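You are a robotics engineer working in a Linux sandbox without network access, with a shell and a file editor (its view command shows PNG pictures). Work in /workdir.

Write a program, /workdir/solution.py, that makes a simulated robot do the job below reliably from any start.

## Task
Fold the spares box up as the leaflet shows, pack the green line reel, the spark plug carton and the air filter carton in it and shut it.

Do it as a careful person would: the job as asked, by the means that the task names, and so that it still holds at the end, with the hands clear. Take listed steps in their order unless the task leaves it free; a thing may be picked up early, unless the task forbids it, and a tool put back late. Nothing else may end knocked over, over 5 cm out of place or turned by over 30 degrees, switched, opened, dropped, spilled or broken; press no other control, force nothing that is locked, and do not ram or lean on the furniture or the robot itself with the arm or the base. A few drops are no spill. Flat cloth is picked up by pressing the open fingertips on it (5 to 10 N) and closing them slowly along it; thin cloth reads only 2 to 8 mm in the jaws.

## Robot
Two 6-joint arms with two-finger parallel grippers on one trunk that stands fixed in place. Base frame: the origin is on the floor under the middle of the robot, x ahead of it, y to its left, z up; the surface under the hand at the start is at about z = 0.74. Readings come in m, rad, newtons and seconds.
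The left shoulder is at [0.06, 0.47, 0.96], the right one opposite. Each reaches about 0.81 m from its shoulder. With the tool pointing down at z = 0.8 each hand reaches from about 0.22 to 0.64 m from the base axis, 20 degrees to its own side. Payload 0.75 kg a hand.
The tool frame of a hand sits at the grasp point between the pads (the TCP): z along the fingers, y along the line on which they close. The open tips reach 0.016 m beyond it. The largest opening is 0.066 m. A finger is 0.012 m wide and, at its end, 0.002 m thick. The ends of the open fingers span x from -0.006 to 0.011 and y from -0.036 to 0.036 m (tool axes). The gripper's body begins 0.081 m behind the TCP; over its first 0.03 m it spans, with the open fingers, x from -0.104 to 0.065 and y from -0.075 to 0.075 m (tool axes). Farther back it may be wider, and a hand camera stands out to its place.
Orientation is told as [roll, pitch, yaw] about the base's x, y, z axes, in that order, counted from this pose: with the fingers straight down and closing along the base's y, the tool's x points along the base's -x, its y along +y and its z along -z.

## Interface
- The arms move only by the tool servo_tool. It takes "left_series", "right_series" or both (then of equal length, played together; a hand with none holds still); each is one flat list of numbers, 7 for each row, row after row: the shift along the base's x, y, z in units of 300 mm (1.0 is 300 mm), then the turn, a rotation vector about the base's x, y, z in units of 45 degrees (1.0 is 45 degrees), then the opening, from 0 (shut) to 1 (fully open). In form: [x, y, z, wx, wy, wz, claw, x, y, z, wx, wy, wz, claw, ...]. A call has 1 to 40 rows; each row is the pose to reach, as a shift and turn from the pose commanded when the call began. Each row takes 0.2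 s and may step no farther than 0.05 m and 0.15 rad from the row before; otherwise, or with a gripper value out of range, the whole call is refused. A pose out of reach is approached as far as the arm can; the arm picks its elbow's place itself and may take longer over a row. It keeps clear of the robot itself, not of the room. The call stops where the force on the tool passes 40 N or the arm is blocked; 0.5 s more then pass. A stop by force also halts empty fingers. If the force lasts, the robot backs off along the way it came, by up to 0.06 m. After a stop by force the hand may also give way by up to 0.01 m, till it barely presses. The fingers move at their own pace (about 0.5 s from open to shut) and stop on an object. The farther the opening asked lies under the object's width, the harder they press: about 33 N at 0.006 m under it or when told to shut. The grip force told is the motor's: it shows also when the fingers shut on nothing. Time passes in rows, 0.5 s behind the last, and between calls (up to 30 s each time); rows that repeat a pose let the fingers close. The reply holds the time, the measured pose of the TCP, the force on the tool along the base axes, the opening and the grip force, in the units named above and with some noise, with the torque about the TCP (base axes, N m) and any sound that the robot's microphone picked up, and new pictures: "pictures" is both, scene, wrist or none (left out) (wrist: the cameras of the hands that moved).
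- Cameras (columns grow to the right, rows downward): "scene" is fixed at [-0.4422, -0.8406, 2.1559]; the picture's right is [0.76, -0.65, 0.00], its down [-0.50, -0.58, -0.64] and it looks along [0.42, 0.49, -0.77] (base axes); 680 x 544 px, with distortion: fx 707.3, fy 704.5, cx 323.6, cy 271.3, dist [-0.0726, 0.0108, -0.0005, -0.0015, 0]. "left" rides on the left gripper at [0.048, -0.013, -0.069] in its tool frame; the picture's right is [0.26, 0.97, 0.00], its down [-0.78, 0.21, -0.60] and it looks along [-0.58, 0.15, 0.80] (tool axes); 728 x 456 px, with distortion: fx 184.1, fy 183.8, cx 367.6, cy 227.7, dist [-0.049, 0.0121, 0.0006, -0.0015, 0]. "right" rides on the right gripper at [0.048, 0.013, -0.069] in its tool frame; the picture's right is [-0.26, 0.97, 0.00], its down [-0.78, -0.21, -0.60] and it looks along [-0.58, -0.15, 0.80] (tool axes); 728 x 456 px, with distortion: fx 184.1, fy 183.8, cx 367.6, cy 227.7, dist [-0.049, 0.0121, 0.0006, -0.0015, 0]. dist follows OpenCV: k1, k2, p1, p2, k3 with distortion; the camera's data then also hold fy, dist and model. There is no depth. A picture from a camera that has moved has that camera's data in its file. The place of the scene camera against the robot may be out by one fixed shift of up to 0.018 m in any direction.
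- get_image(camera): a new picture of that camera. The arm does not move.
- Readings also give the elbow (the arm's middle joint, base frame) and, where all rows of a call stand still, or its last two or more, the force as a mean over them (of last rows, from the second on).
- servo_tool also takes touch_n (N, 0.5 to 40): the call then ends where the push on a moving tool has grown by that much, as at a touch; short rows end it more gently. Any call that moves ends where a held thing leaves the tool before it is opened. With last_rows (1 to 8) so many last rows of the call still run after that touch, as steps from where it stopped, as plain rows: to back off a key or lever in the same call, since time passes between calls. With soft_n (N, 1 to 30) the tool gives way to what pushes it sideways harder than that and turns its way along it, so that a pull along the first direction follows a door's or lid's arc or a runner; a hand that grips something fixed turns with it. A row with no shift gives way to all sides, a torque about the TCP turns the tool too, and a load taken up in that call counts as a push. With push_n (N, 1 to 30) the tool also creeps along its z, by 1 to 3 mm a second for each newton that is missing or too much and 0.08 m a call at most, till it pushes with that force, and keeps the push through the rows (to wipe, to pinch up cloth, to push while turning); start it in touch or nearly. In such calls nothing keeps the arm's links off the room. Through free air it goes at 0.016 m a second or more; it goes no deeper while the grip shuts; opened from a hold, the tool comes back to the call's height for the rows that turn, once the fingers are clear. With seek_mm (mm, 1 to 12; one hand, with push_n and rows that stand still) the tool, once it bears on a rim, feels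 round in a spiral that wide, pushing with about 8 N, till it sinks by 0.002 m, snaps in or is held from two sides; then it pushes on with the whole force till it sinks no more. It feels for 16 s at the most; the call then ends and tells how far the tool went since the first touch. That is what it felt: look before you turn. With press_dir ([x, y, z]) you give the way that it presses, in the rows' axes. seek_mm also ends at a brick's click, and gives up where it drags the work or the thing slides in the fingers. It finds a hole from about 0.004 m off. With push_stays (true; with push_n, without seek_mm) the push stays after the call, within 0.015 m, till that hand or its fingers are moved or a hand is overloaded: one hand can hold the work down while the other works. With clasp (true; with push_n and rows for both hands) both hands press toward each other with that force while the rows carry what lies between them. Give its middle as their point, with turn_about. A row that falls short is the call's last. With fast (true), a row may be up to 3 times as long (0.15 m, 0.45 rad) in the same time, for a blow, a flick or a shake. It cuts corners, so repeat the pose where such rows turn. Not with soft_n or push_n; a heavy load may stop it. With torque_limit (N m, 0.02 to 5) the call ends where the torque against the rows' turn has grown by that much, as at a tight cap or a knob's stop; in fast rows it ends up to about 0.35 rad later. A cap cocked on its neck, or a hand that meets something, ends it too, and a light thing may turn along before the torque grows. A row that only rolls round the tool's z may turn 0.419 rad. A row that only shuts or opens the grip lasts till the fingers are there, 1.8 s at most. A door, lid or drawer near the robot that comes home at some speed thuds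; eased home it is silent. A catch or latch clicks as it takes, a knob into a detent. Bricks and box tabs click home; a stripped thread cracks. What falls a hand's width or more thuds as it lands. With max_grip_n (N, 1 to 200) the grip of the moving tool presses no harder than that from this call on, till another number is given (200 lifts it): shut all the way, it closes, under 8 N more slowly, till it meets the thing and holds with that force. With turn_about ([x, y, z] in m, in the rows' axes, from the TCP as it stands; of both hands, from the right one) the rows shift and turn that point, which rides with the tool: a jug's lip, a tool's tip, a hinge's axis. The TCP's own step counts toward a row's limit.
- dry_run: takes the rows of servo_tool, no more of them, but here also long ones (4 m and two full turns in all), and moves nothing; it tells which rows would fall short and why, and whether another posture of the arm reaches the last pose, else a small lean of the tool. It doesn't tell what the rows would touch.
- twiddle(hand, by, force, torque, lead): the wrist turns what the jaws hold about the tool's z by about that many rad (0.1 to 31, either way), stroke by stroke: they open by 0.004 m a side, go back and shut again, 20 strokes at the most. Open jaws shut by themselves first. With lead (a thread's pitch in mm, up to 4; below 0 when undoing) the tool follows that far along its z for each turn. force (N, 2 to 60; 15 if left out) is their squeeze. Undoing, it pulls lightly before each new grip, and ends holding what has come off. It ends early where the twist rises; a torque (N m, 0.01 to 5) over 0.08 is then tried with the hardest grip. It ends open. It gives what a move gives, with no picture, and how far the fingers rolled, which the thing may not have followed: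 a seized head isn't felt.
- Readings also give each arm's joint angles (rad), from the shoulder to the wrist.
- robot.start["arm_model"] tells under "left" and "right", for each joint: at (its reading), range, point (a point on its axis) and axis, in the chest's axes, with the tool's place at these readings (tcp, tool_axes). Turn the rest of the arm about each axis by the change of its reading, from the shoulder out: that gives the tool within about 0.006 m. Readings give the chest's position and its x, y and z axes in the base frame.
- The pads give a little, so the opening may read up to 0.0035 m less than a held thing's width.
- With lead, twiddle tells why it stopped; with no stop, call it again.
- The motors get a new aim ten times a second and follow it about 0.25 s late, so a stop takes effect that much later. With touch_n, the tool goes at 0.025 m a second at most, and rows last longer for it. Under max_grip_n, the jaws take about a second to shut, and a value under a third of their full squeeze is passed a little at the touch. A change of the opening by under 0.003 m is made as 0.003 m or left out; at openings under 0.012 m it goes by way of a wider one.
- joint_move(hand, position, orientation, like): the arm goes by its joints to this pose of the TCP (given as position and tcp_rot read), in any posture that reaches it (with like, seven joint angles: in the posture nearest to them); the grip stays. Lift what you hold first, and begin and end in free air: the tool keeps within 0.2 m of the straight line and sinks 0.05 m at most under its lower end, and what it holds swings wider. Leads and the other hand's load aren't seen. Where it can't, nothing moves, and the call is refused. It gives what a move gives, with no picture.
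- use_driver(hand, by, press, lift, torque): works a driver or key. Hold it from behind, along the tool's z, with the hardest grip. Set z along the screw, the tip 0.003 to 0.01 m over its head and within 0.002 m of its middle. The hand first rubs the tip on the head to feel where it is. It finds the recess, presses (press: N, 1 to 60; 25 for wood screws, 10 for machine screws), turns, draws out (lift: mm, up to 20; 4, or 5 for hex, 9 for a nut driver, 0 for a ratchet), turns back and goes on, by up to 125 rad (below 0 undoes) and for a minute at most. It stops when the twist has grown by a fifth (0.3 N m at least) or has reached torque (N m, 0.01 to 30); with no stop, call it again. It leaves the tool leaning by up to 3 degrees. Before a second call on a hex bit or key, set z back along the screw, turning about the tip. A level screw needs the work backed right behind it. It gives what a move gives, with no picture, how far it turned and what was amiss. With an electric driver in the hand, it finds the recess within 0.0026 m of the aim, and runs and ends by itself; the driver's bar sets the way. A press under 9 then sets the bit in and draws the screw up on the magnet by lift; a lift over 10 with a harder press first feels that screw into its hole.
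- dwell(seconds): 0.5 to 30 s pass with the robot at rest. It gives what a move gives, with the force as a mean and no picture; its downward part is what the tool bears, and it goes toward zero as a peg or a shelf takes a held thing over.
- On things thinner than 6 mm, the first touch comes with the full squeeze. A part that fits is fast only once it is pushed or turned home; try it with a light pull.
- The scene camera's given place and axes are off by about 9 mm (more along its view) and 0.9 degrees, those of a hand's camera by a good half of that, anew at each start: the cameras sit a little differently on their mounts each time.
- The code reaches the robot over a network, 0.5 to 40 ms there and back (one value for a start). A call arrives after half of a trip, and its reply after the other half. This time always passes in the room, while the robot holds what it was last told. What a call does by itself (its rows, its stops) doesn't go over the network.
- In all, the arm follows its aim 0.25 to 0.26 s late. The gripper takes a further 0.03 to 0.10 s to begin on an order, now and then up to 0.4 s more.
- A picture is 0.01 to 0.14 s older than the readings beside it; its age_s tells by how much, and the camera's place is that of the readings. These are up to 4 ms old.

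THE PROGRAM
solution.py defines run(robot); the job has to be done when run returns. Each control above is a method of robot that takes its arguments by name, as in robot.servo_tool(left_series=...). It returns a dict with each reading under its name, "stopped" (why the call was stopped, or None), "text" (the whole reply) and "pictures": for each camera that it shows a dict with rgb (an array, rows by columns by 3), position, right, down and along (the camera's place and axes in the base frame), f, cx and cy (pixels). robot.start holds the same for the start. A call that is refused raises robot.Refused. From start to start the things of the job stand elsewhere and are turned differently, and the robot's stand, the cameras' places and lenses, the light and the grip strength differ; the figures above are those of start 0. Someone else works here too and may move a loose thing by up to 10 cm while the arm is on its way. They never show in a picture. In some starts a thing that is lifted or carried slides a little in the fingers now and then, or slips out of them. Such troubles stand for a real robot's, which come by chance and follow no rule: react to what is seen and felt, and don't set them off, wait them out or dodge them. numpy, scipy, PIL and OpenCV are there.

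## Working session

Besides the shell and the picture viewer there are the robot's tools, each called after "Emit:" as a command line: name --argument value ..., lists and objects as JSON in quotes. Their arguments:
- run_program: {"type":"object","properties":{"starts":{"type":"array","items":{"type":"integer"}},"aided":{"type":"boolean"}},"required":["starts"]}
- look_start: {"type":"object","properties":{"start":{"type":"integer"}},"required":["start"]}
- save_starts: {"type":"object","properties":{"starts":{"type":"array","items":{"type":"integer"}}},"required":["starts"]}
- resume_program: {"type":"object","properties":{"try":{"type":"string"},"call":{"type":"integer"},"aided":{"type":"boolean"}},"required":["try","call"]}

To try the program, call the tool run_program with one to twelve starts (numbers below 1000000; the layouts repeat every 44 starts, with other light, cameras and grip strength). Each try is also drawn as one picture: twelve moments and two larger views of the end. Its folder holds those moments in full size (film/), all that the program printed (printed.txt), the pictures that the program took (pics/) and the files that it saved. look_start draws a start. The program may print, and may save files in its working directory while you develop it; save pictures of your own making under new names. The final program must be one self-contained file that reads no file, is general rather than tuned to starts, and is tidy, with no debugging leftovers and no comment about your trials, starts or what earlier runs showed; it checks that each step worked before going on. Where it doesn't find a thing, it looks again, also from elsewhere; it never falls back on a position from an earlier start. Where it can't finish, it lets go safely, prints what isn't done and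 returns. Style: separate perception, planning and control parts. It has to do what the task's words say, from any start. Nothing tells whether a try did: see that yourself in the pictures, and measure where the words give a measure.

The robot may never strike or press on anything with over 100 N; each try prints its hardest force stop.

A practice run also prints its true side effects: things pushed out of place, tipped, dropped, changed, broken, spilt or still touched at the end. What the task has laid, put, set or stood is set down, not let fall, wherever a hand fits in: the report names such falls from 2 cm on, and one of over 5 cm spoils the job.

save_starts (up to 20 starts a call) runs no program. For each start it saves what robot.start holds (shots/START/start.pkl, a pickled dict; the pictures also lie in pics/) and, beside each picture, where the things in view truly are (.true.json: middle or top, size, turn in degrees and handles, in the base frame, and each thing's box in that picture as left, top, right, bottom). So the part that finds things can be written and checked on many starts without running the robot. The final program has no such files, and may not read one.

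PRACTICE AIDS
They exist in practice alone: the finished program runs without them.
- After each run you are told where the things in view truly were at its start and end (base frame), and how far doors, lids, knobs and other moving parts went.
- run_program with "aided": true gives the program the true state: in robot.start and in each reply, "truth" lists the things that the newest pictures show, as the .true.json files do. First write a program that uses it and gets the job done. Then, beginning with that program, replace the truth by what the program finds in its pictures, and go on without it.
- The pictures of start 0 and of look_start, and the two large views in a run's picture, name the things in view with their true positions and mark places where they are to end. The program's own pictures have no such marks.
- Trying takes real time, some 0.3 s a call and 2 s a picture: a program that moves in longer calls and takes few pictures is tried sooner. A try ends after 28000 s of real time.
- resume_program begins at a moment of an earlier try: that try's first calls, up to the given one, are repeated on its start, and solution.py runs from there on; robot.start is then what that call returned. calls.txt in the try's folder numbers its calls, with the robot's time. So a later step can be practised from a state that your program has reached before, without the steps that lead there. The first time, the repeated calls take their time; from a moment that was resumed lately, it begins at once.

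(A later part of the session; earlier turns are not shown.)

```bash
cd /workdir && cat p/1_models.py
```

```text
"""Folds the spares box, packs the three spares in it and shuts it.

The box frame has u across the box, v towards its front wall and z up. Figures that describe the box are in
mm and degrees, frames and everything in the robot's base frame in m and rad.
"""
from collections import namedtuple

import cv2
import numpy as np
from scipy.optimize import least_squares
from scipy.spatial.transform import Rotation

# ======================================================================================================
# Models: geometry, the blank, the spares and the arms
# ======================================================================================================

MM = 1e-3
UP = np.array([0., 0., 1.])
TABLE = 0.74
HANDS = ('left', 'right')
OWN_SIDE = {'left': 1, 'right': -1}
OTHER = {'left': 'right', 'right': 'left'}


class Trouble(Exception):
    """A step did not go as planned."""


def vec(*values):
    return np.array(values, float)


def unit(v):
    return v / np.linalg.norm(v)


def sin(degrees):
    return np.sin(np.radians(degrees))


def cos(degrees):
    return np.cos(np.radians(degrees))


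def rot(rotation_vector):
    return cv2.Rodrigues(np.asarray(rotation_vector, float))[0]


def rotvec(matrix):
    return Rotation.from_matrix(matrix).as_rotvec()


def frame(rotation=np.eye(3), origin=(0, 0, 0)):
    out = np.eye(4)
    out[:3, :3], out[:3, 3] = rotation, origin
    return out


def level_frame(x, y, yaw, z):
    return frame(rot(UP * yaw), (x, y, z))


def apply(transform, points):
    return np.asarray(points, float) @ transform[:3, :3].T + transform[:3, 3]


def inverse(transform):
    return frame(transform[:3, :3].T, -transform[:3, :3].T @ transform[:3, 3])


def turn_about(point, rotation_vector):
    rotation = rot(rotation_vector)
    return frame(rotation, point - rotation @ point)


def between(a, b, share):
    turn = rotvec(b[:3, :3] @ a[:3, :3].T)
    return frame(rot(turn * share) @ a[:3, :3], a[:3, 3] + (b[:3, 3] - a[:3, 3]) * share)


def gap(a, b):
    """Distance and angle between two frames."""
    return np.linalg.norm(b[:3, 3] - a[:3, 3]), np.linalg.norm(rotvec(b[:3, :3] @ a[:3, :3].T))


def placed(places, points):
    """Where level points come to lie at each of many places (x, y, yaw): places by points by 2."""
    c, s = np.cos(places[:, 2:]), np.sin(places[:, 2:])
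    u, v = points[:, 0], points[:, 1]
    return np.stack([places[:, :1] + c * u - s * v, places[:, 1:2] + s * u + c * v], -1)


def grid(*axes):
    return np.stack(np.meshgrid(*axes, indexing='ij'), -1).reshape(-1, len(axes))


CARD = 2.7
FACE = CARD / 2
Panel = namedtuple('Panel', 'parent crease away outline')


def blank_panels():
    """The flat blank; each panel hangs on its parent by a crease through a point, and extends away from it."""
    def whole(half):
        return half + [(-u, v) for u, v in reversed(half)]

    panels = {
        'base': Panel(None, None, None, whole([(81.5, -71.6), (81.5, 71.6)])),
        'front': Panel('base', (0, 71.6), (0, 1), whole([(83, 71.6), (83, 115.5), (79, 115.5), (79, 116.5)])),
        'top': Panel('front', (0, 116.5), (0, 1), whole([(79, 116.5), (79, 123.5)])),
        'inner': Panel('top', (0, 123.5), (0, 1), whole(
            [(79, 123.5), (76.5, 165), (62, 165), (60.5, 168), (30.5, 168), (29, 165)])),
        'back': Panel('base', (0, -71.6), (0, -1), whole([(83, -116.5), (83, -71.6)])),
        'lid': Panel('back', (0, -116.5), (0, -1), whole([(79, -249.5), (79, -243), (77, -243), (77, -116.5)])),
        'flap': Panel('lid', (0, -249.5), (0, -1), whole([(61.5, -286.3), (73, -249.5)])),
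    }
    for word, s in (('far', 1), ('near', -1)):
        for name, parent, crease, away, outline in (
                ('side', 'base', (81.5, 0), (1, 0), [(81.5, -68.3), (127, -68.3), (127, 68.3), (81.5, 68.3)]),
                ('front ear', word + ' side', (0, 68.3), (0, 1),
                 [(85, 68.3), (126, 68.3), (126, 106), (116, 126.3), (85, 126.3)]),
                ('back ear', word + ' side', (0, -68.3), (0, -1),
                 [(85, -120.3), (116, -120.3), (126, -100), (126, -68.3), (85, -68.3)]),
                ('wing', 'lid', (77, 0), (1, 0),
                 [(77, -243), (115, -228), (115, -162), (107.5, -147), (98.5, -135), (88, -126), (77, -122)])):
            panels[f'{word} {name}'] = Panel(parent, (s * crease[0], crease[1]), (s * away[0], away[1]),
                                             [(s * u, v) for u, v in outline][::s])
    return panels


PANELS = blank_panels()
CREASES = list(PANELS)[1:]


def panel_frames(angles):
    """For each panel, the frame that takes its flat coordinates into the box frame at these crease angles."""
    frames = {'base': np.eye(4)}
    for name in CREASES:
        parent, crease, away, _ = PANELS[name]
        axis = vec(away[1], -away[0], 0) * np.radians(angles.get(name, 0))
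        frames[name] = frames[parent] @ turn_about(vec(*crease, 0) * MM, axis)
    return frames


def panel_point(name, angles, u, v, height=0):
    return apply(panel_frames(angles)[name], vec(u, v, height) * MM) / MM


def hangs_on(name, creases):
    return name is not None and (name in creases or hangs_on(PANELS[name].parent, creases))


def outline_samples(spacing=4.):
    """Points along every panel's outline (flat), the outline's direction there and the panel's index."""
    points, along, owner = [], [], []
    for index, panel in enumerate(PANELS.values()):
        corners = np.array(panel.outline, float)
        for a, b in zip(corners, np.roll(corners, -1, 0)):
            count = int(np.linalg.norm(b - a) / spacing)
            points += [[*(a + (b - a) * (k + .5) / count), 0] for k in range(count)]
            along += [[*unit(b - a), 0]] * count
            owner += [index] * count
    return np.array(points) * MM, np.array(along), np.array(owner)


OUTLINE, OUTLINE_ALONG, OUTLINE_OWNER = outline_samples()


def folded(angles, points=OUTLINE, owner=OUTLINE_OWNER):
    """Flat points of the given panels, in the box frame at these crease angles."""
    frames = np.array(list(panel_frames(angles).values()))[owner]
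    return np.einsum('nij,nj->ni', frames[:, :3, :3], points) + frames[:, :3, 3]


REEL, PLUG, FILTER = 'green line reel', 'spark plug carton', 'air filter carton'
SIZES = {REEL: (48, 48, 18), PLUG: (66, 19, 19), FILTER: (50, 38, 17)}


def spare_corners(name):
    """Corners of a spare's hull, about the middle of its underside."""
    length, width, height = np.array(SIZES[name]) * MM
    if name == REEL:
        rim = np.c_[cos(np.arange(0, 360, 15)), sin(np.arange(0, 360, 15))] * length / 2
    else:
        rim = grid((-length / 2, length / 2), (-width / 2, width / 2))
    return np.array([(*point, z) for z in (0, height) for point in rim])


TOOL_DOWN = np.diag([-1., 1., -1.])
TIP = vec(4.2, 0, 16) * MM
WRIST = vec(0, 0, -207) * MM
FULL_OPENING = 66


class Kinematics:
    """One arm's six turning joints, from the model that the robot tells."""

    USED = [0, 1, 3, 4, 5, 6]
    STIFFNESS = vec(90, 330, 230, 50, 120, 10)

    def __init__(self, start, hand):
        model = start['arm_model'][hand]
        chest = frame(np.array(start['chest axes'], float).T, start['chest position'])
        self.home = np.array(model['at'], float)[self.USED]
        self.limits = np.array(model['range'], float)[self.USED]
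        self.points = apply(chest, np.array(model['point'], float)[self.USED])
        self.axes = np.array([chest[:3, :3] @ unit(np.array(model['axis'][i], float)) for i in self.USED])
        u, _, vt = np.linalg.svd(np.array(model['tool_axes'], float).T)
        self.tool = chest @ frame(u @ vt, model['tcp'])
        self.roll_sense = np.sign(self.axes[5] @ self.tool[:3, 2])
        self.shoulder = vec(*self.points[0, :2], self.points[1, 2])

    def chain(self, q):
        """The tool's pose, and each joint's point and axis."""
        place, points, axes = np.eye(4), [], []
        for point, axis, change in zip(self.points, self.axes, q - self.home):
            points.append(apply(place, point))
            axes.append(place[:3, :3] @ axis)
            place = place @ turn_about(point, axis * change)
        return place @ self.tool, np.array(points), np.array(axes)

    def forward(self, q):
        return self.chain(q)[0]

    def jacobian(self, q, point=(0, 0, 0)):
        pose, points, axes = self.chain(q)
        return pose, np.r_[np.cross(axes, apply(pose, point) - points).T, axes.T]

    def solve(self, target, q):
        """Joint angles near q for the pose, and the distance by which they miss it."""
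        for _ in range(40):
            pose, jacobian = self.jacobian(q)
            error = np.r_[target[:3, 3] - pose[:3, 3], rotvec(target[:3, :3] @ pose[:3, :3].T)]
            if np.abs(error).max() < 1e-5:
                break
            step = np.linalg.solve(jacobian.T @ jacobian + 1e-5 * np.eye(6), jacobian.T @ error)
            q = np.clip(q + step / max(1., np.abs(step).max() / 0.4), *self.limits.T)
        return q, np.linalg.norm(error[:3]) + 0.1 * np.linalg.norm(error[3:])

    def posture(self, target, q):
        """Like solve, for a pose that may be turned far about the fingers' axis."""
        across = target[:3, :3].T @ self.forward(q)[:3, :3]
        roll = np.arctan2(across[1, 0] - across[0, 1], across[0, 0] + across[1, 1]) - self.roll_sense * q[5]
        q = self.solve(target @ frame(rot(UP * roll)), np.r_[q[:5], 0])[0]
        q[5] = (q[5] - self.roll_sense * roll + np.pi) % (2 * np.pi) - np.pi
        return self.solve(target, np.clip(q, *self.limits.T))

    def wind_up(self, q, force):
        """How far the soft joints must be aimed beyond q for the fingertips to push with this force."""
        return self.jacobian(q, TIP)[1][:3].T @ force / self.STIFFNESS


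FINGER_SPHERES = 10


def hand_spheres(pose, width):
    """The hand's bulk as rows of x, y, z and radius, the fingers first."""
    spheres = [(x, s * (width / 2 + y), z, r) for x, y, z, r in
               ((4, 1, 13, 3), (4, 4, 0, 7), (2, 8, -20, 12), (0, 13, -42, 17), (0, 14, -65, 18)) for s in (1, -1)]
    spheres += [(x, s * y, -95, r) for x, y, r in ((0, 60, 20), (15, 32, 18), (-15, 32, 18)) for s in (1, -1)]
    spheres += [(18, 0, -95, 18), (-18, 0, -95, 18), (55, 0, -78, 18), (-45, 0, -125, 15), (-80, 0, -122, 30),
                (0, 0, -130, 32), (0, 0, -170, 30), (0, 0, -207, 32)]
    spheres = np.array(spheres) * MM
    return np.c_[apply(pose, spheres[:, :3]), spheres[:, 3]]


def arm_spheres(kinematics, q, width):
    pose, points, _ = kinematics.chain(q)
    forearm = points[4] + np.linspace(0.12, 1, 7)[:, None] * (points[2] - points[4])
    return np.r_[hand_spheres(pose, width), np.c_[forearm, np.full(7, 0.028)]]


def clearance(a, b):
    return (np.linalg.norm(a[:, None, :3] - b[:, :3], axis=2) - a[:, None, 3] - b[:, 3]).min()
```

```bash
cd /workdir && cat p/2_perception.py
```

```text
# ======================================================================================================
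# Perception: the hands' cameras, the box, the table and the spares
# ======================================================================================================

class View:
    """One picture of a hand's camera, undistorted, with the arm's joint readings and with colour cues."""

    def __init__(self, picture, camera, q):
        self.camera, self.q = camera, q
        self.K = np.array([[picture['f'], 0, picture['cx']], [0, picture['fy'], picture['cy']], [0, 0, 1.]])
        rgb = cv2.undistort(np.ascontiguousarray(picture['rgb']), self.K, np.array(picture['dist'], float))
        self.size = rgb.shape[:2]
        self.colour = cv2.GaussianBlur(rgb.astype(np.float32), (0, 0), 0.7)
        logs = np.log(self.colour + 4)
        self.light = self.colour.max(-1)
        self.red, self.blue = logs[..., 0] - logs[..., 1], logs[..., 2] - logs[..., 1]
        if camera.table_tint is None:
            greenish = (np.abs(self.red + 0.25) < 0.18) & (np.abs(self.blue + 0.15) < 0.25) & (self.light > 60)
            camera.table_tint = [np.median(cue[greenish]) for cue in (self.red, self.blue, self.light)]
        red, blue, light = camera.table_tint
        self.table = ((self.red < 0.55 * red) & (self.red > red - 0.22) & (np.abs(self.blue - blue) < 0.17)
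                      & (self.light > 0.35 * light))
        self.card = (self.red > 0.3 * red) & (self.red < red + 0.7) & (self.blue < blue + 0.1) & (self.light > 45)
        self.evidence = self.card.astype(np.float32) - self.table

    def pose(self, joint_error):
        return self.camera.kinematics.forward(self.q + joint_error) @ self.camera.mount

    def project(self, points):
        return points[..., :2] / np.maximum(points[..., 2:], 1e-3) * self.K[[0, 1], [0, 1]] + self.K[:2, 2]

    def on_level(self, pose, pixels, height):
        """Where the pixels' rays meet a level plane; rays that never do land far away."""
        xy = (np.asarray(pixels, float) - self.K[:2, 2]) / self.K[[0, 1], [0, 1]]
        rays = np.concatenate([xy, np.ones_like(xy[..., :1])], -1) @ pose[:3, :3].T
        return pose[:2, 3] + rays[..., :2] * (height - pose[2, 3]) / np.minimum(rays[..., 2:], -1e-3)

    def inside(self, pixels, margin=0):
        return np.all((pixels >= margin) & (pixels < vec(*self.size[::-1]) - 1 - margin), -1)


def sample(image, pixels):
    """The image at a two-dimensional array of pixels; 0 outside."""
    pixels = np.clip(pixels, -9, 9999).astype(np.float32)
    return cv2.remap(image.astype(np.float32, copy=False), pixels[..., 0], pixels[..., 1], cv2.INTER_LINEAR)


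def normals(pixels, ahead):
    tangent = ahead - pixels
    return tangent[:, ::-1] * (1, -1) / (np.linalg.norm(tangent, axis=1, keepdims=True) + 1e-9)


def find_borders(pixels, normal, reach, inside, outside, cue):
    """Along each normal, the offset of the nearest step from one mask to another, placed where the cue has
    fallen half way; and whether there is one."""
    steps = np.arange(-reach - 3, reach + 3.1, 0.5)
    inside, outside, cue = (sample(image, pixels[:, None] + normal[:, None] * steps[:, None])
                            for image in (inside, outside, cue))
    middle = (cue[:, :-13] + cue[:, 13:]) / 2
    before, after = cue[:, 6:-7] - middle, cue[:, 7:-6] - middle
    good = (inside[:, :-13] > 0.5) & (outside[:, 13:] > 0.5) & (before >= 0) & (after < 0)
    offset = steps[6:-7] + 0.5 * before / np.maximum(before - after, 1e-3)
    best = np.arange(len(good)), np.argmin(np.where(good, np.abs(offset), 1e3), 1)
    return offset[best], good[best]


def robust_step(residual, jacobian, scale, state, trust=1.):
    """One reweighted Gauss-Newton step and its covariance, for a state in units of its prior spread."""
    weight = np.full(len(residual), trust / scale ** 2)
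    for _ in range(6):
        normal = (jacobian.T * weight) @ jacobian + np.eye(len(state))
        step = np.linalg.solve(normal, (jacobian.T * weight) @ residual - state)
        weight = trust / scale ** 2 / (1 + ((residual - jacobian @ step) / (0.6 * scale)) ** 2) ** 1.5
    return step, np.linalg.inv(normal)


class Camera:
    """A hand's camera: how it sits on the tool and in what colour it shows the table."""

    # The fingers as the camera sees them (tool x, outward from the pad, tool z), the one on its side first.
    FINGERS = np.array([[(15.4, 8.7, -10), (9.5, 0, 15.4), (-0.9, -0.1, 15.4), (-7.2, 1.4, -10)],
                        [(14.9, 8.3, -10), (9.3, -0.6, 15.4), (-0.9, -0.5, 15.4), (-8.2, 0.7, -10)]])

    def __init__(self, hand, kinematics, picture, tool):
        self.hand, self.kinematics, self.table_tint = hand, kinematics, None
        u, _, vt = np.linalg.svd(np.array([picture['right'], picture['down'], picture['along']], float).T)
        self.mount = self.told_mount = inverse(tool) @ frame(u @ vt, picture['position'])

    def finger_outlines(self):
        points, along, side = [], [], np.sign(self.told_mount[1, 3])
        spacings = np.linspace(0, .9, 10), np.linspace(.2, .8, 6), np.linspace(.1, 1, 10)
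        for sign, outline in zip((side, -side), self.FINGERS):
            corners = (outline + (0, FULL_OPENING / 2, 0)) * (1, sign, 1) * MM
            for a, b, shares in zip(corners, corners[1:], spacings):
                points += [a + (b - a) * share for share in shares]
                along += [unit(b - a)] * len(shares)
        return np.array(points), np.array(along)

    def calibrate(self, views):
        """Corrects the mount by where the fully open fingers show; they are what is dark in all the views."""
        points, along = self.finger_outlines()
        light = np.max([view.light for view in views], 0)
        dark, bright = light < 85, light > 1.5 * cv2.erode(light, np.ones((11, 11))) + 20

        def mount(x):
            return frame(self.told_mount[:3, :3] @ rot(x[3:] * 0.01), self.told_mount[:3, 3] + x[:3] * 4 * MM)

        def seen(x, points):
            return views[0].project(apply(inverse(mount(x)), points))

        def fit(x):
            for reach in (24, 16, 10, 6, 3, 2, 2):
                pixels = seen(x, points)
                normal = normals(pixels, seen(x, points + along * 1e-4))
                middle = np.repeat(pixels.reshape(2, -1, 2).mean(1), len(pixels) // 2, 0)
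                normal *= np.sign(np.sum((pixels - middle) * normal, 1, keepdims=True))
                offset, found = find_borders(pixels, normal, reach, dark, bright, -light)
                jacobian = np.stack([np.sum((seen(x + d, points) - pixels) * normal, 1) / 1e-3
                                     for d in np.eye(6) * 1e-3], 1)
                step, _ = robust_step(offset[found], jacobian[found], max(0.7, reach / 3), x)
                x = x + step
            return np.mean(found & (np.abs(offset - jacobian @ step) < 0.7)), x

        share, x = max((fit(x) for x in np.r_[np.zeros((1, 6)), np.eye(3, 6) * 1.5, np.eye(3, 6) * -1.5]),
                       key=lambda result: result[0])
        self.mount = mount(x)
        return share


def fill(mask, view, polygon):
    """Draws a polygon given in the camera's frame, as far as it lies before the lens."""
    near, kept = 0.012, []
    for a, b in zip(polygon, np.roll(polygon, -1, 0)):
        if a[2] >= near:
            kept.append(a)
        if (a[2] >= near) != (b[2] >= near):
            kept.append(a + (b - a) * (near - a[2]) / (b[2] - a[2]))
    if len(kept) > 2:
        cv2.fillPoly(mask, [np.round(view.project(np.array(kept)) * 8).astype(np.int32)], 1, shift=3)


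def card_mask(view, box_in_camera, angles):
    mask = np.zeros(view.size, np.uint8)
    for name, place in panel_frames(angles).items():
        outline = np.array(PANELS[name].outline, float)
        for height in (-FACE, FACE):
            fill(mask, view, apply(box_in_camera @ place, np.c_[outline, np.full(len(outline), height)] * MM))
    return mask


def silhouette(view, box_in_camera, angles):
    """The flat points on the card's outer contour, their panels, pixels and outward normals in the picture."""
    def seen(shift):
        return view.project(apply(box_in_camera, folded(angles, OUTLINE + shift)))

    pixels = seen(0)
    normal = normals(pixels, seen(OUTLINE_ALONG * 1e-4))
    normal *= np.sign(np.sum((seen(np.cross(OUTLINE_ALONG, UP) * MM) - pixels) * normal, 1, keepdims=True))
    rise = seen(UP * FACE * MM) - pixels
    face = np.sign(np.sum(rise * normal, 1, keepdims=True))
    points, pixels = OUTLINE + face * UP * FACE * MM, pixels + face * rise
    beyond = sample(card_mask(view, box_in_camera, angles), pixels[:, None] + normal[:, None] * vec(2.5, 4)[:, None])
    keep = view.inside(pixels, 5) & (apply(box_in_camera, folded(angles))[:, 2] > 0.02) & (beyond.max(1) < 0.3)
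    return points[keep], OUTLINE_OWNER[keep], pixels[keep], normal[keep]


class Belief:
    """A Kalman filter over the box's place, its crease angles and the errors of the arms' joint readings.

    A reading's error has a lasting part, and play that is new at each look."""

    PLACE, ANGLES = np.arange(3), np.arange(3, 17)
    OFFSET = {'left': np.arange(17, 23), 'right': np.arange(23, 29)}
    PLAY = {'left': np.arange(29, 35), 'right': np.arange(35, 41)}
    OFFSET_SPREAD = vec(15, 12, 12, 35, 35, 35) * 1e-3
    PLAY_SPREAD = vec(3, 3, 4, 8, 8, 8) * 1e-3

    def __init__(self):
        self.mean = np.zeros(41)
        self.cov = np.diag(np.r_[0.02, 0.02, 0.1, np.full(14, 0.7), np.tile(self.OFFSET_SPREAD, 2),
                                 np.tile(self.PLAY_SPREAD, 2)] ** 2)

    def copy(self):
        other = Belief()
        other.mean, other.cov = self.mean.copy(), self.cov.copy()
        return other

    @property
    def place(self):
        return self.mean[self.PLACE]

    @property
    def box(self):
        return level_frame(*self.place, TABLE + FACE * MM)

    @property
    def angles(self):
        return dict(zip(CREASES, self.mean[self.ANGLES]))

    def joint_error(self, hand):
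        return self.mean[self.OFFSET[hand]] + self.mean[self.PLAY[hand]]

    def camera_pose(self, view):
        return view.pose(self.joint_error(view.camera.hand))

    def box_in_camera(self, view):
        return inverse(self.camera_pose(view)) @ self.box

    def reset(self, index, mean, spread):
        self.mean[index] = mean
        self.cov[index], self.cov[:, index] = 0, 0
        self.cov[index, index] = np.square(spread)

    def expect_place(self, place):
        self.reset(self.PLACE, place, (0.015, 0.015, 0.08))

    def expect_angles(self, angles, spread=4.):
        for name, angle in angles.items():
            self.reset(self.ANGLES[CREASES.index(name)], angle, spread)

    def unsettle(self):
        """A hand has touched the box, which may have shifted and flexed."""
        self.expect_place(self.place)
        self.cov[self.ANGLES, self.ANGLES] += np.where(self.mean[self.ANGLES] > 8, 2., 0.5) ** 2

    def fit(self, view, unknown=()):
        """Takes in the contour of the card against the table, leaving out what hangs on unknown creases.
        Returns how many contour points agree."""
        hand = view.camera.hand
        self.reset(self.PLAY[hand], 0, self.PLAY_SPREAD)
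        prior, root = self.mean, np.linalg.cholesky(self.cov)
        left_out = np.array([hangs_on(name, unknown) for name in PANELS])
        cue, x = view.colour[..., 0] - view.colour[..., 1], np.zeros(len(prior))
        for reach in (32, 24, 16, 10, 6, 4, 3, 2):
            points, owner, pixels, normal = silhouette(view, self.box_in_camera(view), self.angles)
            if len(points) < 10:
                self.mean = prior
                return 0
            offset, found = find_borders(pixels, normal, reach, view.card, view.table, cue)
            found &= ~left_out[owner]
            jacobian = self.contour_jacobian(view, points[found], owner[found], normal[found]) @ root
            step, spread = robust_step(offset[found], jacobian, max(1., reach / 3), x, trust=0.3)
            x = x + step
            self.mean = prior + root @ x
        self.cov = root @ spread @ root.T + np.diag(np.diag(self.cov)) * 1e-6
        return int(np.sum(np.abs(offset[found] - jacobian @ step) < 1))

    def contour_jacobian(self, view, points, owner, normal):
        def outward(belief):
            pixels = view.project(apply(belief.box_in_camera(view), folded(belief.angles, points, owner)))
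            return np.sum(pixels * normal, 1)

        hand, start = view.camera.hand, outward(self)
        jacobian = np.zeros((len(points), len(self.mean)))
        for index in np.r_[self.PLACE, self.ANGLES, self.OFFSET[hand]]:
            other = self.copy()
            other.mean[index] += 1e-5
            jacobian[:, index] = (outward(other) - start) / 1e-5
        jacobian[:, self.PLAY[hand]] = jacobian[:, self.OFFSET[hand]]
        return jacobian

    def contradiction(self, view):
        """The share of the card's expected area in which the picture plainly shows the table."""
        mask = cv2.erode(card_mask(view, self.box_in_camera(view), self.angles), np.ones((7, 7))) > 0
        return view.table[mask].sum() / (np.abs(view.evidence[mask]).sum() + 500)


def search_box(belief, views, places):
    """Of the places (x, y, yaw), a few distinct ones at which the card and the table around it are seen best."""
    angles = belief.angles
    centres = np.array([[*np.mean(panel.outline, 0), 0] for panel in PANELS.values()]) * MM
    on_card = folded(angles, (0.75 * OUTLINE + 0.25 * centres[OUTLINE_OWNER]))[::6]
    rim = folded(angles)
    rim, outward = rim[::4], np.cross(OUTLINE_ALONG, UP)[::4]
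    around = rim + outward * 12 * MM
    around = around[np.linalg.norm(around[:, None, :2] - rim[:, :2], axis=2).min(1) > 11 * MM] * (1, 1, 0)
    flat = cv2.convexHull((rim[:, :2] / MM).astype(np.float32))
    around = around[[cv2.pointPolygonTest(flat, tuple(point[:2] / MM), True) < 0 for point in around]]
    points, weights = np.r_[on_card, around], np.r_[np.ones(len(on_card)), np.full(len(around), -2.)]
    scores = np.zeros(len(places))
    for view in views:
        to_camera = inverse(belief.camera_pose(view))
        evidence = cv2.GaussianBlur(view.evidence, (0, 0), 2)
        for part in np.array_split(np.arange(len(places)), len(places) // 4000 + 1):
            heights = np.broadcast_to(points[:, 2:] + TABLE, (len(part), len(points), 1))
            world = np.concatenate([placed(places[part], points), heights], -1)
            scores[part] += sample(evidence, view.project(apply(to_camera, world))) @ weights
    best = []
    for _ in range(6):
        best.append(places[np.argmax(scores)])
        apart = places - best[-1]
        scores[(np.hypot(apart[:, 0], apart[:, 1]) < 0.04) & (np.cos(apart[:, 2]) > cos(20))] = -np.inf
    return best


def locate_box(belief, views, places):
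    """The belief with the box where its contour fits best, and the number of contour points that agree."""
    results = []
    for place in search_box(belief, views, places):
        trial = belief.copy()
        trial.expect_place(place)
        results.append((trial, sum(trial.fit(view) for view in views)))
    return max(results, key=lambda result: result[1])


def cut_edge_strength(view):
    """Contrast within the card: high on its cut edges, and not a number where there is no card."""
    light = np.log(view.light + 15)
    slope = np.hypot(*(cv2.Sobel(light, cv2.CV_32F, k, 1 - k) / 8 for k in (0, 1)))
    robot = cv2.morphologyEx((view.evidence == 0).astype(np.uint8), cv2.MORPH_OPEN, np.ones((7, 7)))
    return np.where(cv2.dilate(robot, np.ones((7, 7))) > 0, np.nan, cv2.GaussianBlur(np.minimum(slope, 0.12), (0, 0), 1))


def choose_angles(belief, views, options, table):
    """Of several sets of crease angles, the one that explains the pictures best."""
    moving = np.array([hangs_on(name, options[0]) for name in PANELS])[OUTLINE_OWNER]
    scores = np.zeros(len(options))
    for view in views:
        box, strength = belief.box_in_camera(view), cut_edge_strength(view)
        pixels = np.stack(np.meshgrid(*(np.arange(n) for n in view.size[::-1])), -1)
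        over_table = table.rim_distance(view.on_level(belief.camera_pose(view), pixels, TABLE)) > 0.01
        evidence = view.evidence * (over_table | view.table)
        pixel_area = (np.linalg.norm(apply(box, folded(belief.angles)[moving].mean(0))) / view.K[0, 0] / MM) ** 2
        for k, option in enumerate(options):
            angles = {**belief.angles, **option}
            edges = view.project(apply(box, folded(angles)[moving]))
            edges = sample(strength, edges[None, view.inside(edges)])[0] if view.inside(edges).any() else []
            scores[k] += evidence[card_mask(view, box, angles) > 0].sum() * pixel_area
            scores[k] += EDGE_WORTH * np.nansum(np.subtract(edges, 0.03))
    return options[np.argmax(scores)]


EDGE_WORTH = 150


class TableMap:
    """Where the table is, and where other things stand on it."""

    CELL, CORNER, SHAPE = 0.004, vec(0.1, -0.66), (170, 300)

    def __init__(self, belief, views):
        cells = self.CORNER + grid(*(np.arange(n) for n in self.SHAPE)).reshape(*self.SHAPE, 2) * self.CELL
        points = np.dstack([cells, np.full(self.SHAPE, TABLE)])
        green = np.zeros(self.SHAPE, bool)
        for view in views:
            green |= sample(view.table, view.project(apply(inverse(belief.camera_pose(view)), points))) > 0.9
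        free = cv2.morphologyEx(green.astype(np.uint8), cv2.MORPH_OPEN, np.ones((3, 3)))
        self.draw(free, apply(belief.box, folded(belief.angles)), 3)
        _, labels, stats, _ = cv2.connectedComponentsWithStats(free)
        self.free = (labels == 1 + np.argmax(stats[1:, cv2.CC_STAT_AREA])).astype(np.uint8)
        self.top = cv2.fillConvexPoly(np.zeros_like(free), cv2.convexHull(cv2.findNonZero(self.free)), 1)
        self.to_rim = self.signed_distance(self.top)
        self.update_obstacles()

    def draw(self, image, points, margin):
        hull = cv2.convexHull(np.round((points[:, :2] - self.CORNER) / self.CELL).astype(np.int32)[:, ::-1].copy())
        cv2.fillConvexPoly(image, hull, 1)
        cv2.polylines(image, [hull], True, 1, 2 * margin)

    def signed_distance(self, mask):
        inside, outside = (cv2.distanceTransform(m.astype(np.uint8), cv2.DIST_L2, 5) for m in (mask > 0, mask == 0))
        return np.minimum(inside - outside, 99) * self.CELL

    def update_obstacles(self):
        taken = cv2.morphologyEx(self.top - self.free * self.top, cv2.MORPH_OPEN, np.ones((5, 5)))
        self.to_obstacle = self.signed_distance(taken == 0)

    def discount(self, spares):
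        """The spares are kept track of by themselves, so they are no obstacles of the map."""
        for name, place in spares.items():
            self.draw(self.free, apply(place, spare_corners(name)), 7)
        self.update_obstacles()

    def look_up(self, distances, points):
        cell = np.clip(np.round((points[..., :2] - self.CORNER) / self.CELL), 0, vec(*self.SHAPE) - 1).astype(int)
        return distances[cell[..., 0], cell[..., 1]]

    def rim_distance(self, points):
        return self.look_up(self.to_rim, points)

    def obstacle_distance(self, points):
        return self.look_up(self.to_obstacle, points)


def spare_blobs(view, name):
    """The pixels of each patch in the spare's colour, with the print and glare that belong to it."""
    red, blue = view.red - view.camera.table_tint[0], view.blue - view.camera.table_tint[1]
    pale = (view.light > 110) & (red > 0.06) & (blue > np.minimum(0.07, -0.04 - view.camera.table_tint[1]))
    surely, likely = {REEL: ((red < -0.2) & (blue < -0.2), (red < -0.12) & (blue < -0.12)),
                      PLUG: ((blue > 0.33) & (red < 0.1), (blue > 0.22) & (red < 0.2) | pale & (red < 0.3)),
                      FILTER: ((red > 0.55) & (blue > -0.1), (red > 0.4) & (blue > -0.12) | pale & (blue < 0.25))}[name]
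    mask = cv2.morphologyEx(((surely | likely) & (view.light > 45)).astype(np.uint8), cv2.MORPH_OPEN, np.ones((3, 3)))
    labels = cv2.connectedComponents(cv2.dilate(mask, np.ones((3, 3))))[1] * mask
    seeds = np.bincount(labels[surely], minlength=1)
    return [np.argwhere(labels == label)[:, ::-1] for label in np.flatnonzero(seeds >= 12) if label]


def find_spare(view, pose, name, table, floor=TABLE):
    """The spare's frame and how badly its shape fits (m), or None. Pose is the camera's."""
    corners, to_camera = spare_corners(name), inverse(pose)
    directions = np.c_[cos(np.arange(0, 360, 15)), sin(np.arange(0, 360, 15))]
    results = []
    for pixels in spare_blobs(view, name):
        middle = view.on_level(pose, pixels.mean(0), floor + 0.012)
        if len(pixels) < 60 or table.rim_distance(middle) < 0 or not view.inside(pixels, 2).all():
            continue
        extent = (pixels @ directions.T).max(0) + 0.5
        scale = apply(to_camera, vec(*middle, floor))[2] / view.K[0, 0]

        def misfit(x):
            seen = view.project(apply(to_camera @ level_frame(*x, floor), corners))
            return ((seen @ directions.T).max(0) - extent) * scale

        fits = [least_squares(misfit, (*middle, yaw), loss='soft_l1', f_scale=MM, x_scale=(MM, MM, 0.03))
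                for yaw in (np.arange(4) * np.pi / 4 if name != REEL else [0])]
        best = min(fits, key=lambda fit: fit.cost)
        results.append((level_frame(*best.x, floor), float(np.sqrt(np.mean(best.fun ** 2)))))
    return min(results, key=lambda result: result[1], default=None)


def see_spare(belief, view, name, table):
    """Like find_spare, for a spare that lies on the table or on the floor of the box."""
    sighting = find_spare(view, belief.camera_pose(view), name, table)
    if sighting and np.all(np.abs((inverse(belief.box) @ sighting[0])[:2, 3]) < (0.08, 0.07)):
        return find_spare(view, belief.camera_pose(view), name, table, TABLE + CARD * MM)
    return sighting


def nearest_alike(name, place, earlier):
    """Of the frames that describe a spare equally well, the one turned most like an earlier one."""
    turn = rotvec(place[:3, :3] @ earlier[:3, :3].T)[2]
    turn = 0 if name == REEL else (turn + np.pi / 2) % np.pi - np.pi / 2
    return frame(rot(UP * turn) @ earlier[:3, :3], place[:3, 3])


def track_box(belief, views, table, outcomes=()):
    """The belief after new pictures. Outcomes are the sets of angles that some creases may have taken meanwhile."""
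    for lost in (False, True):
        trial = belief.copy()
        if lost:
            around = grid(*[np.arange(-0.12, 0.121, 0.012)] * 2, np.radians(np.arange(-42, 43, 6)))
            trial = locate_box(trial, views, trial.place + around)[0]
        if outcomes:
            probe = trial.copy()
            for view in views:
                probe.fit(view, unknown=outcomes[0])
            trial.expect_place(probe.place)
            trial.expect_angles(choose_angles(probe, views, outcomes, table))
        support = sum(trial.fit(view) for view in views)
        if support >= 25 and max(trial.contradiction(view) for view in views) < 0.04:
            return trial
    raise Trouble('the box does not look as expected')
```

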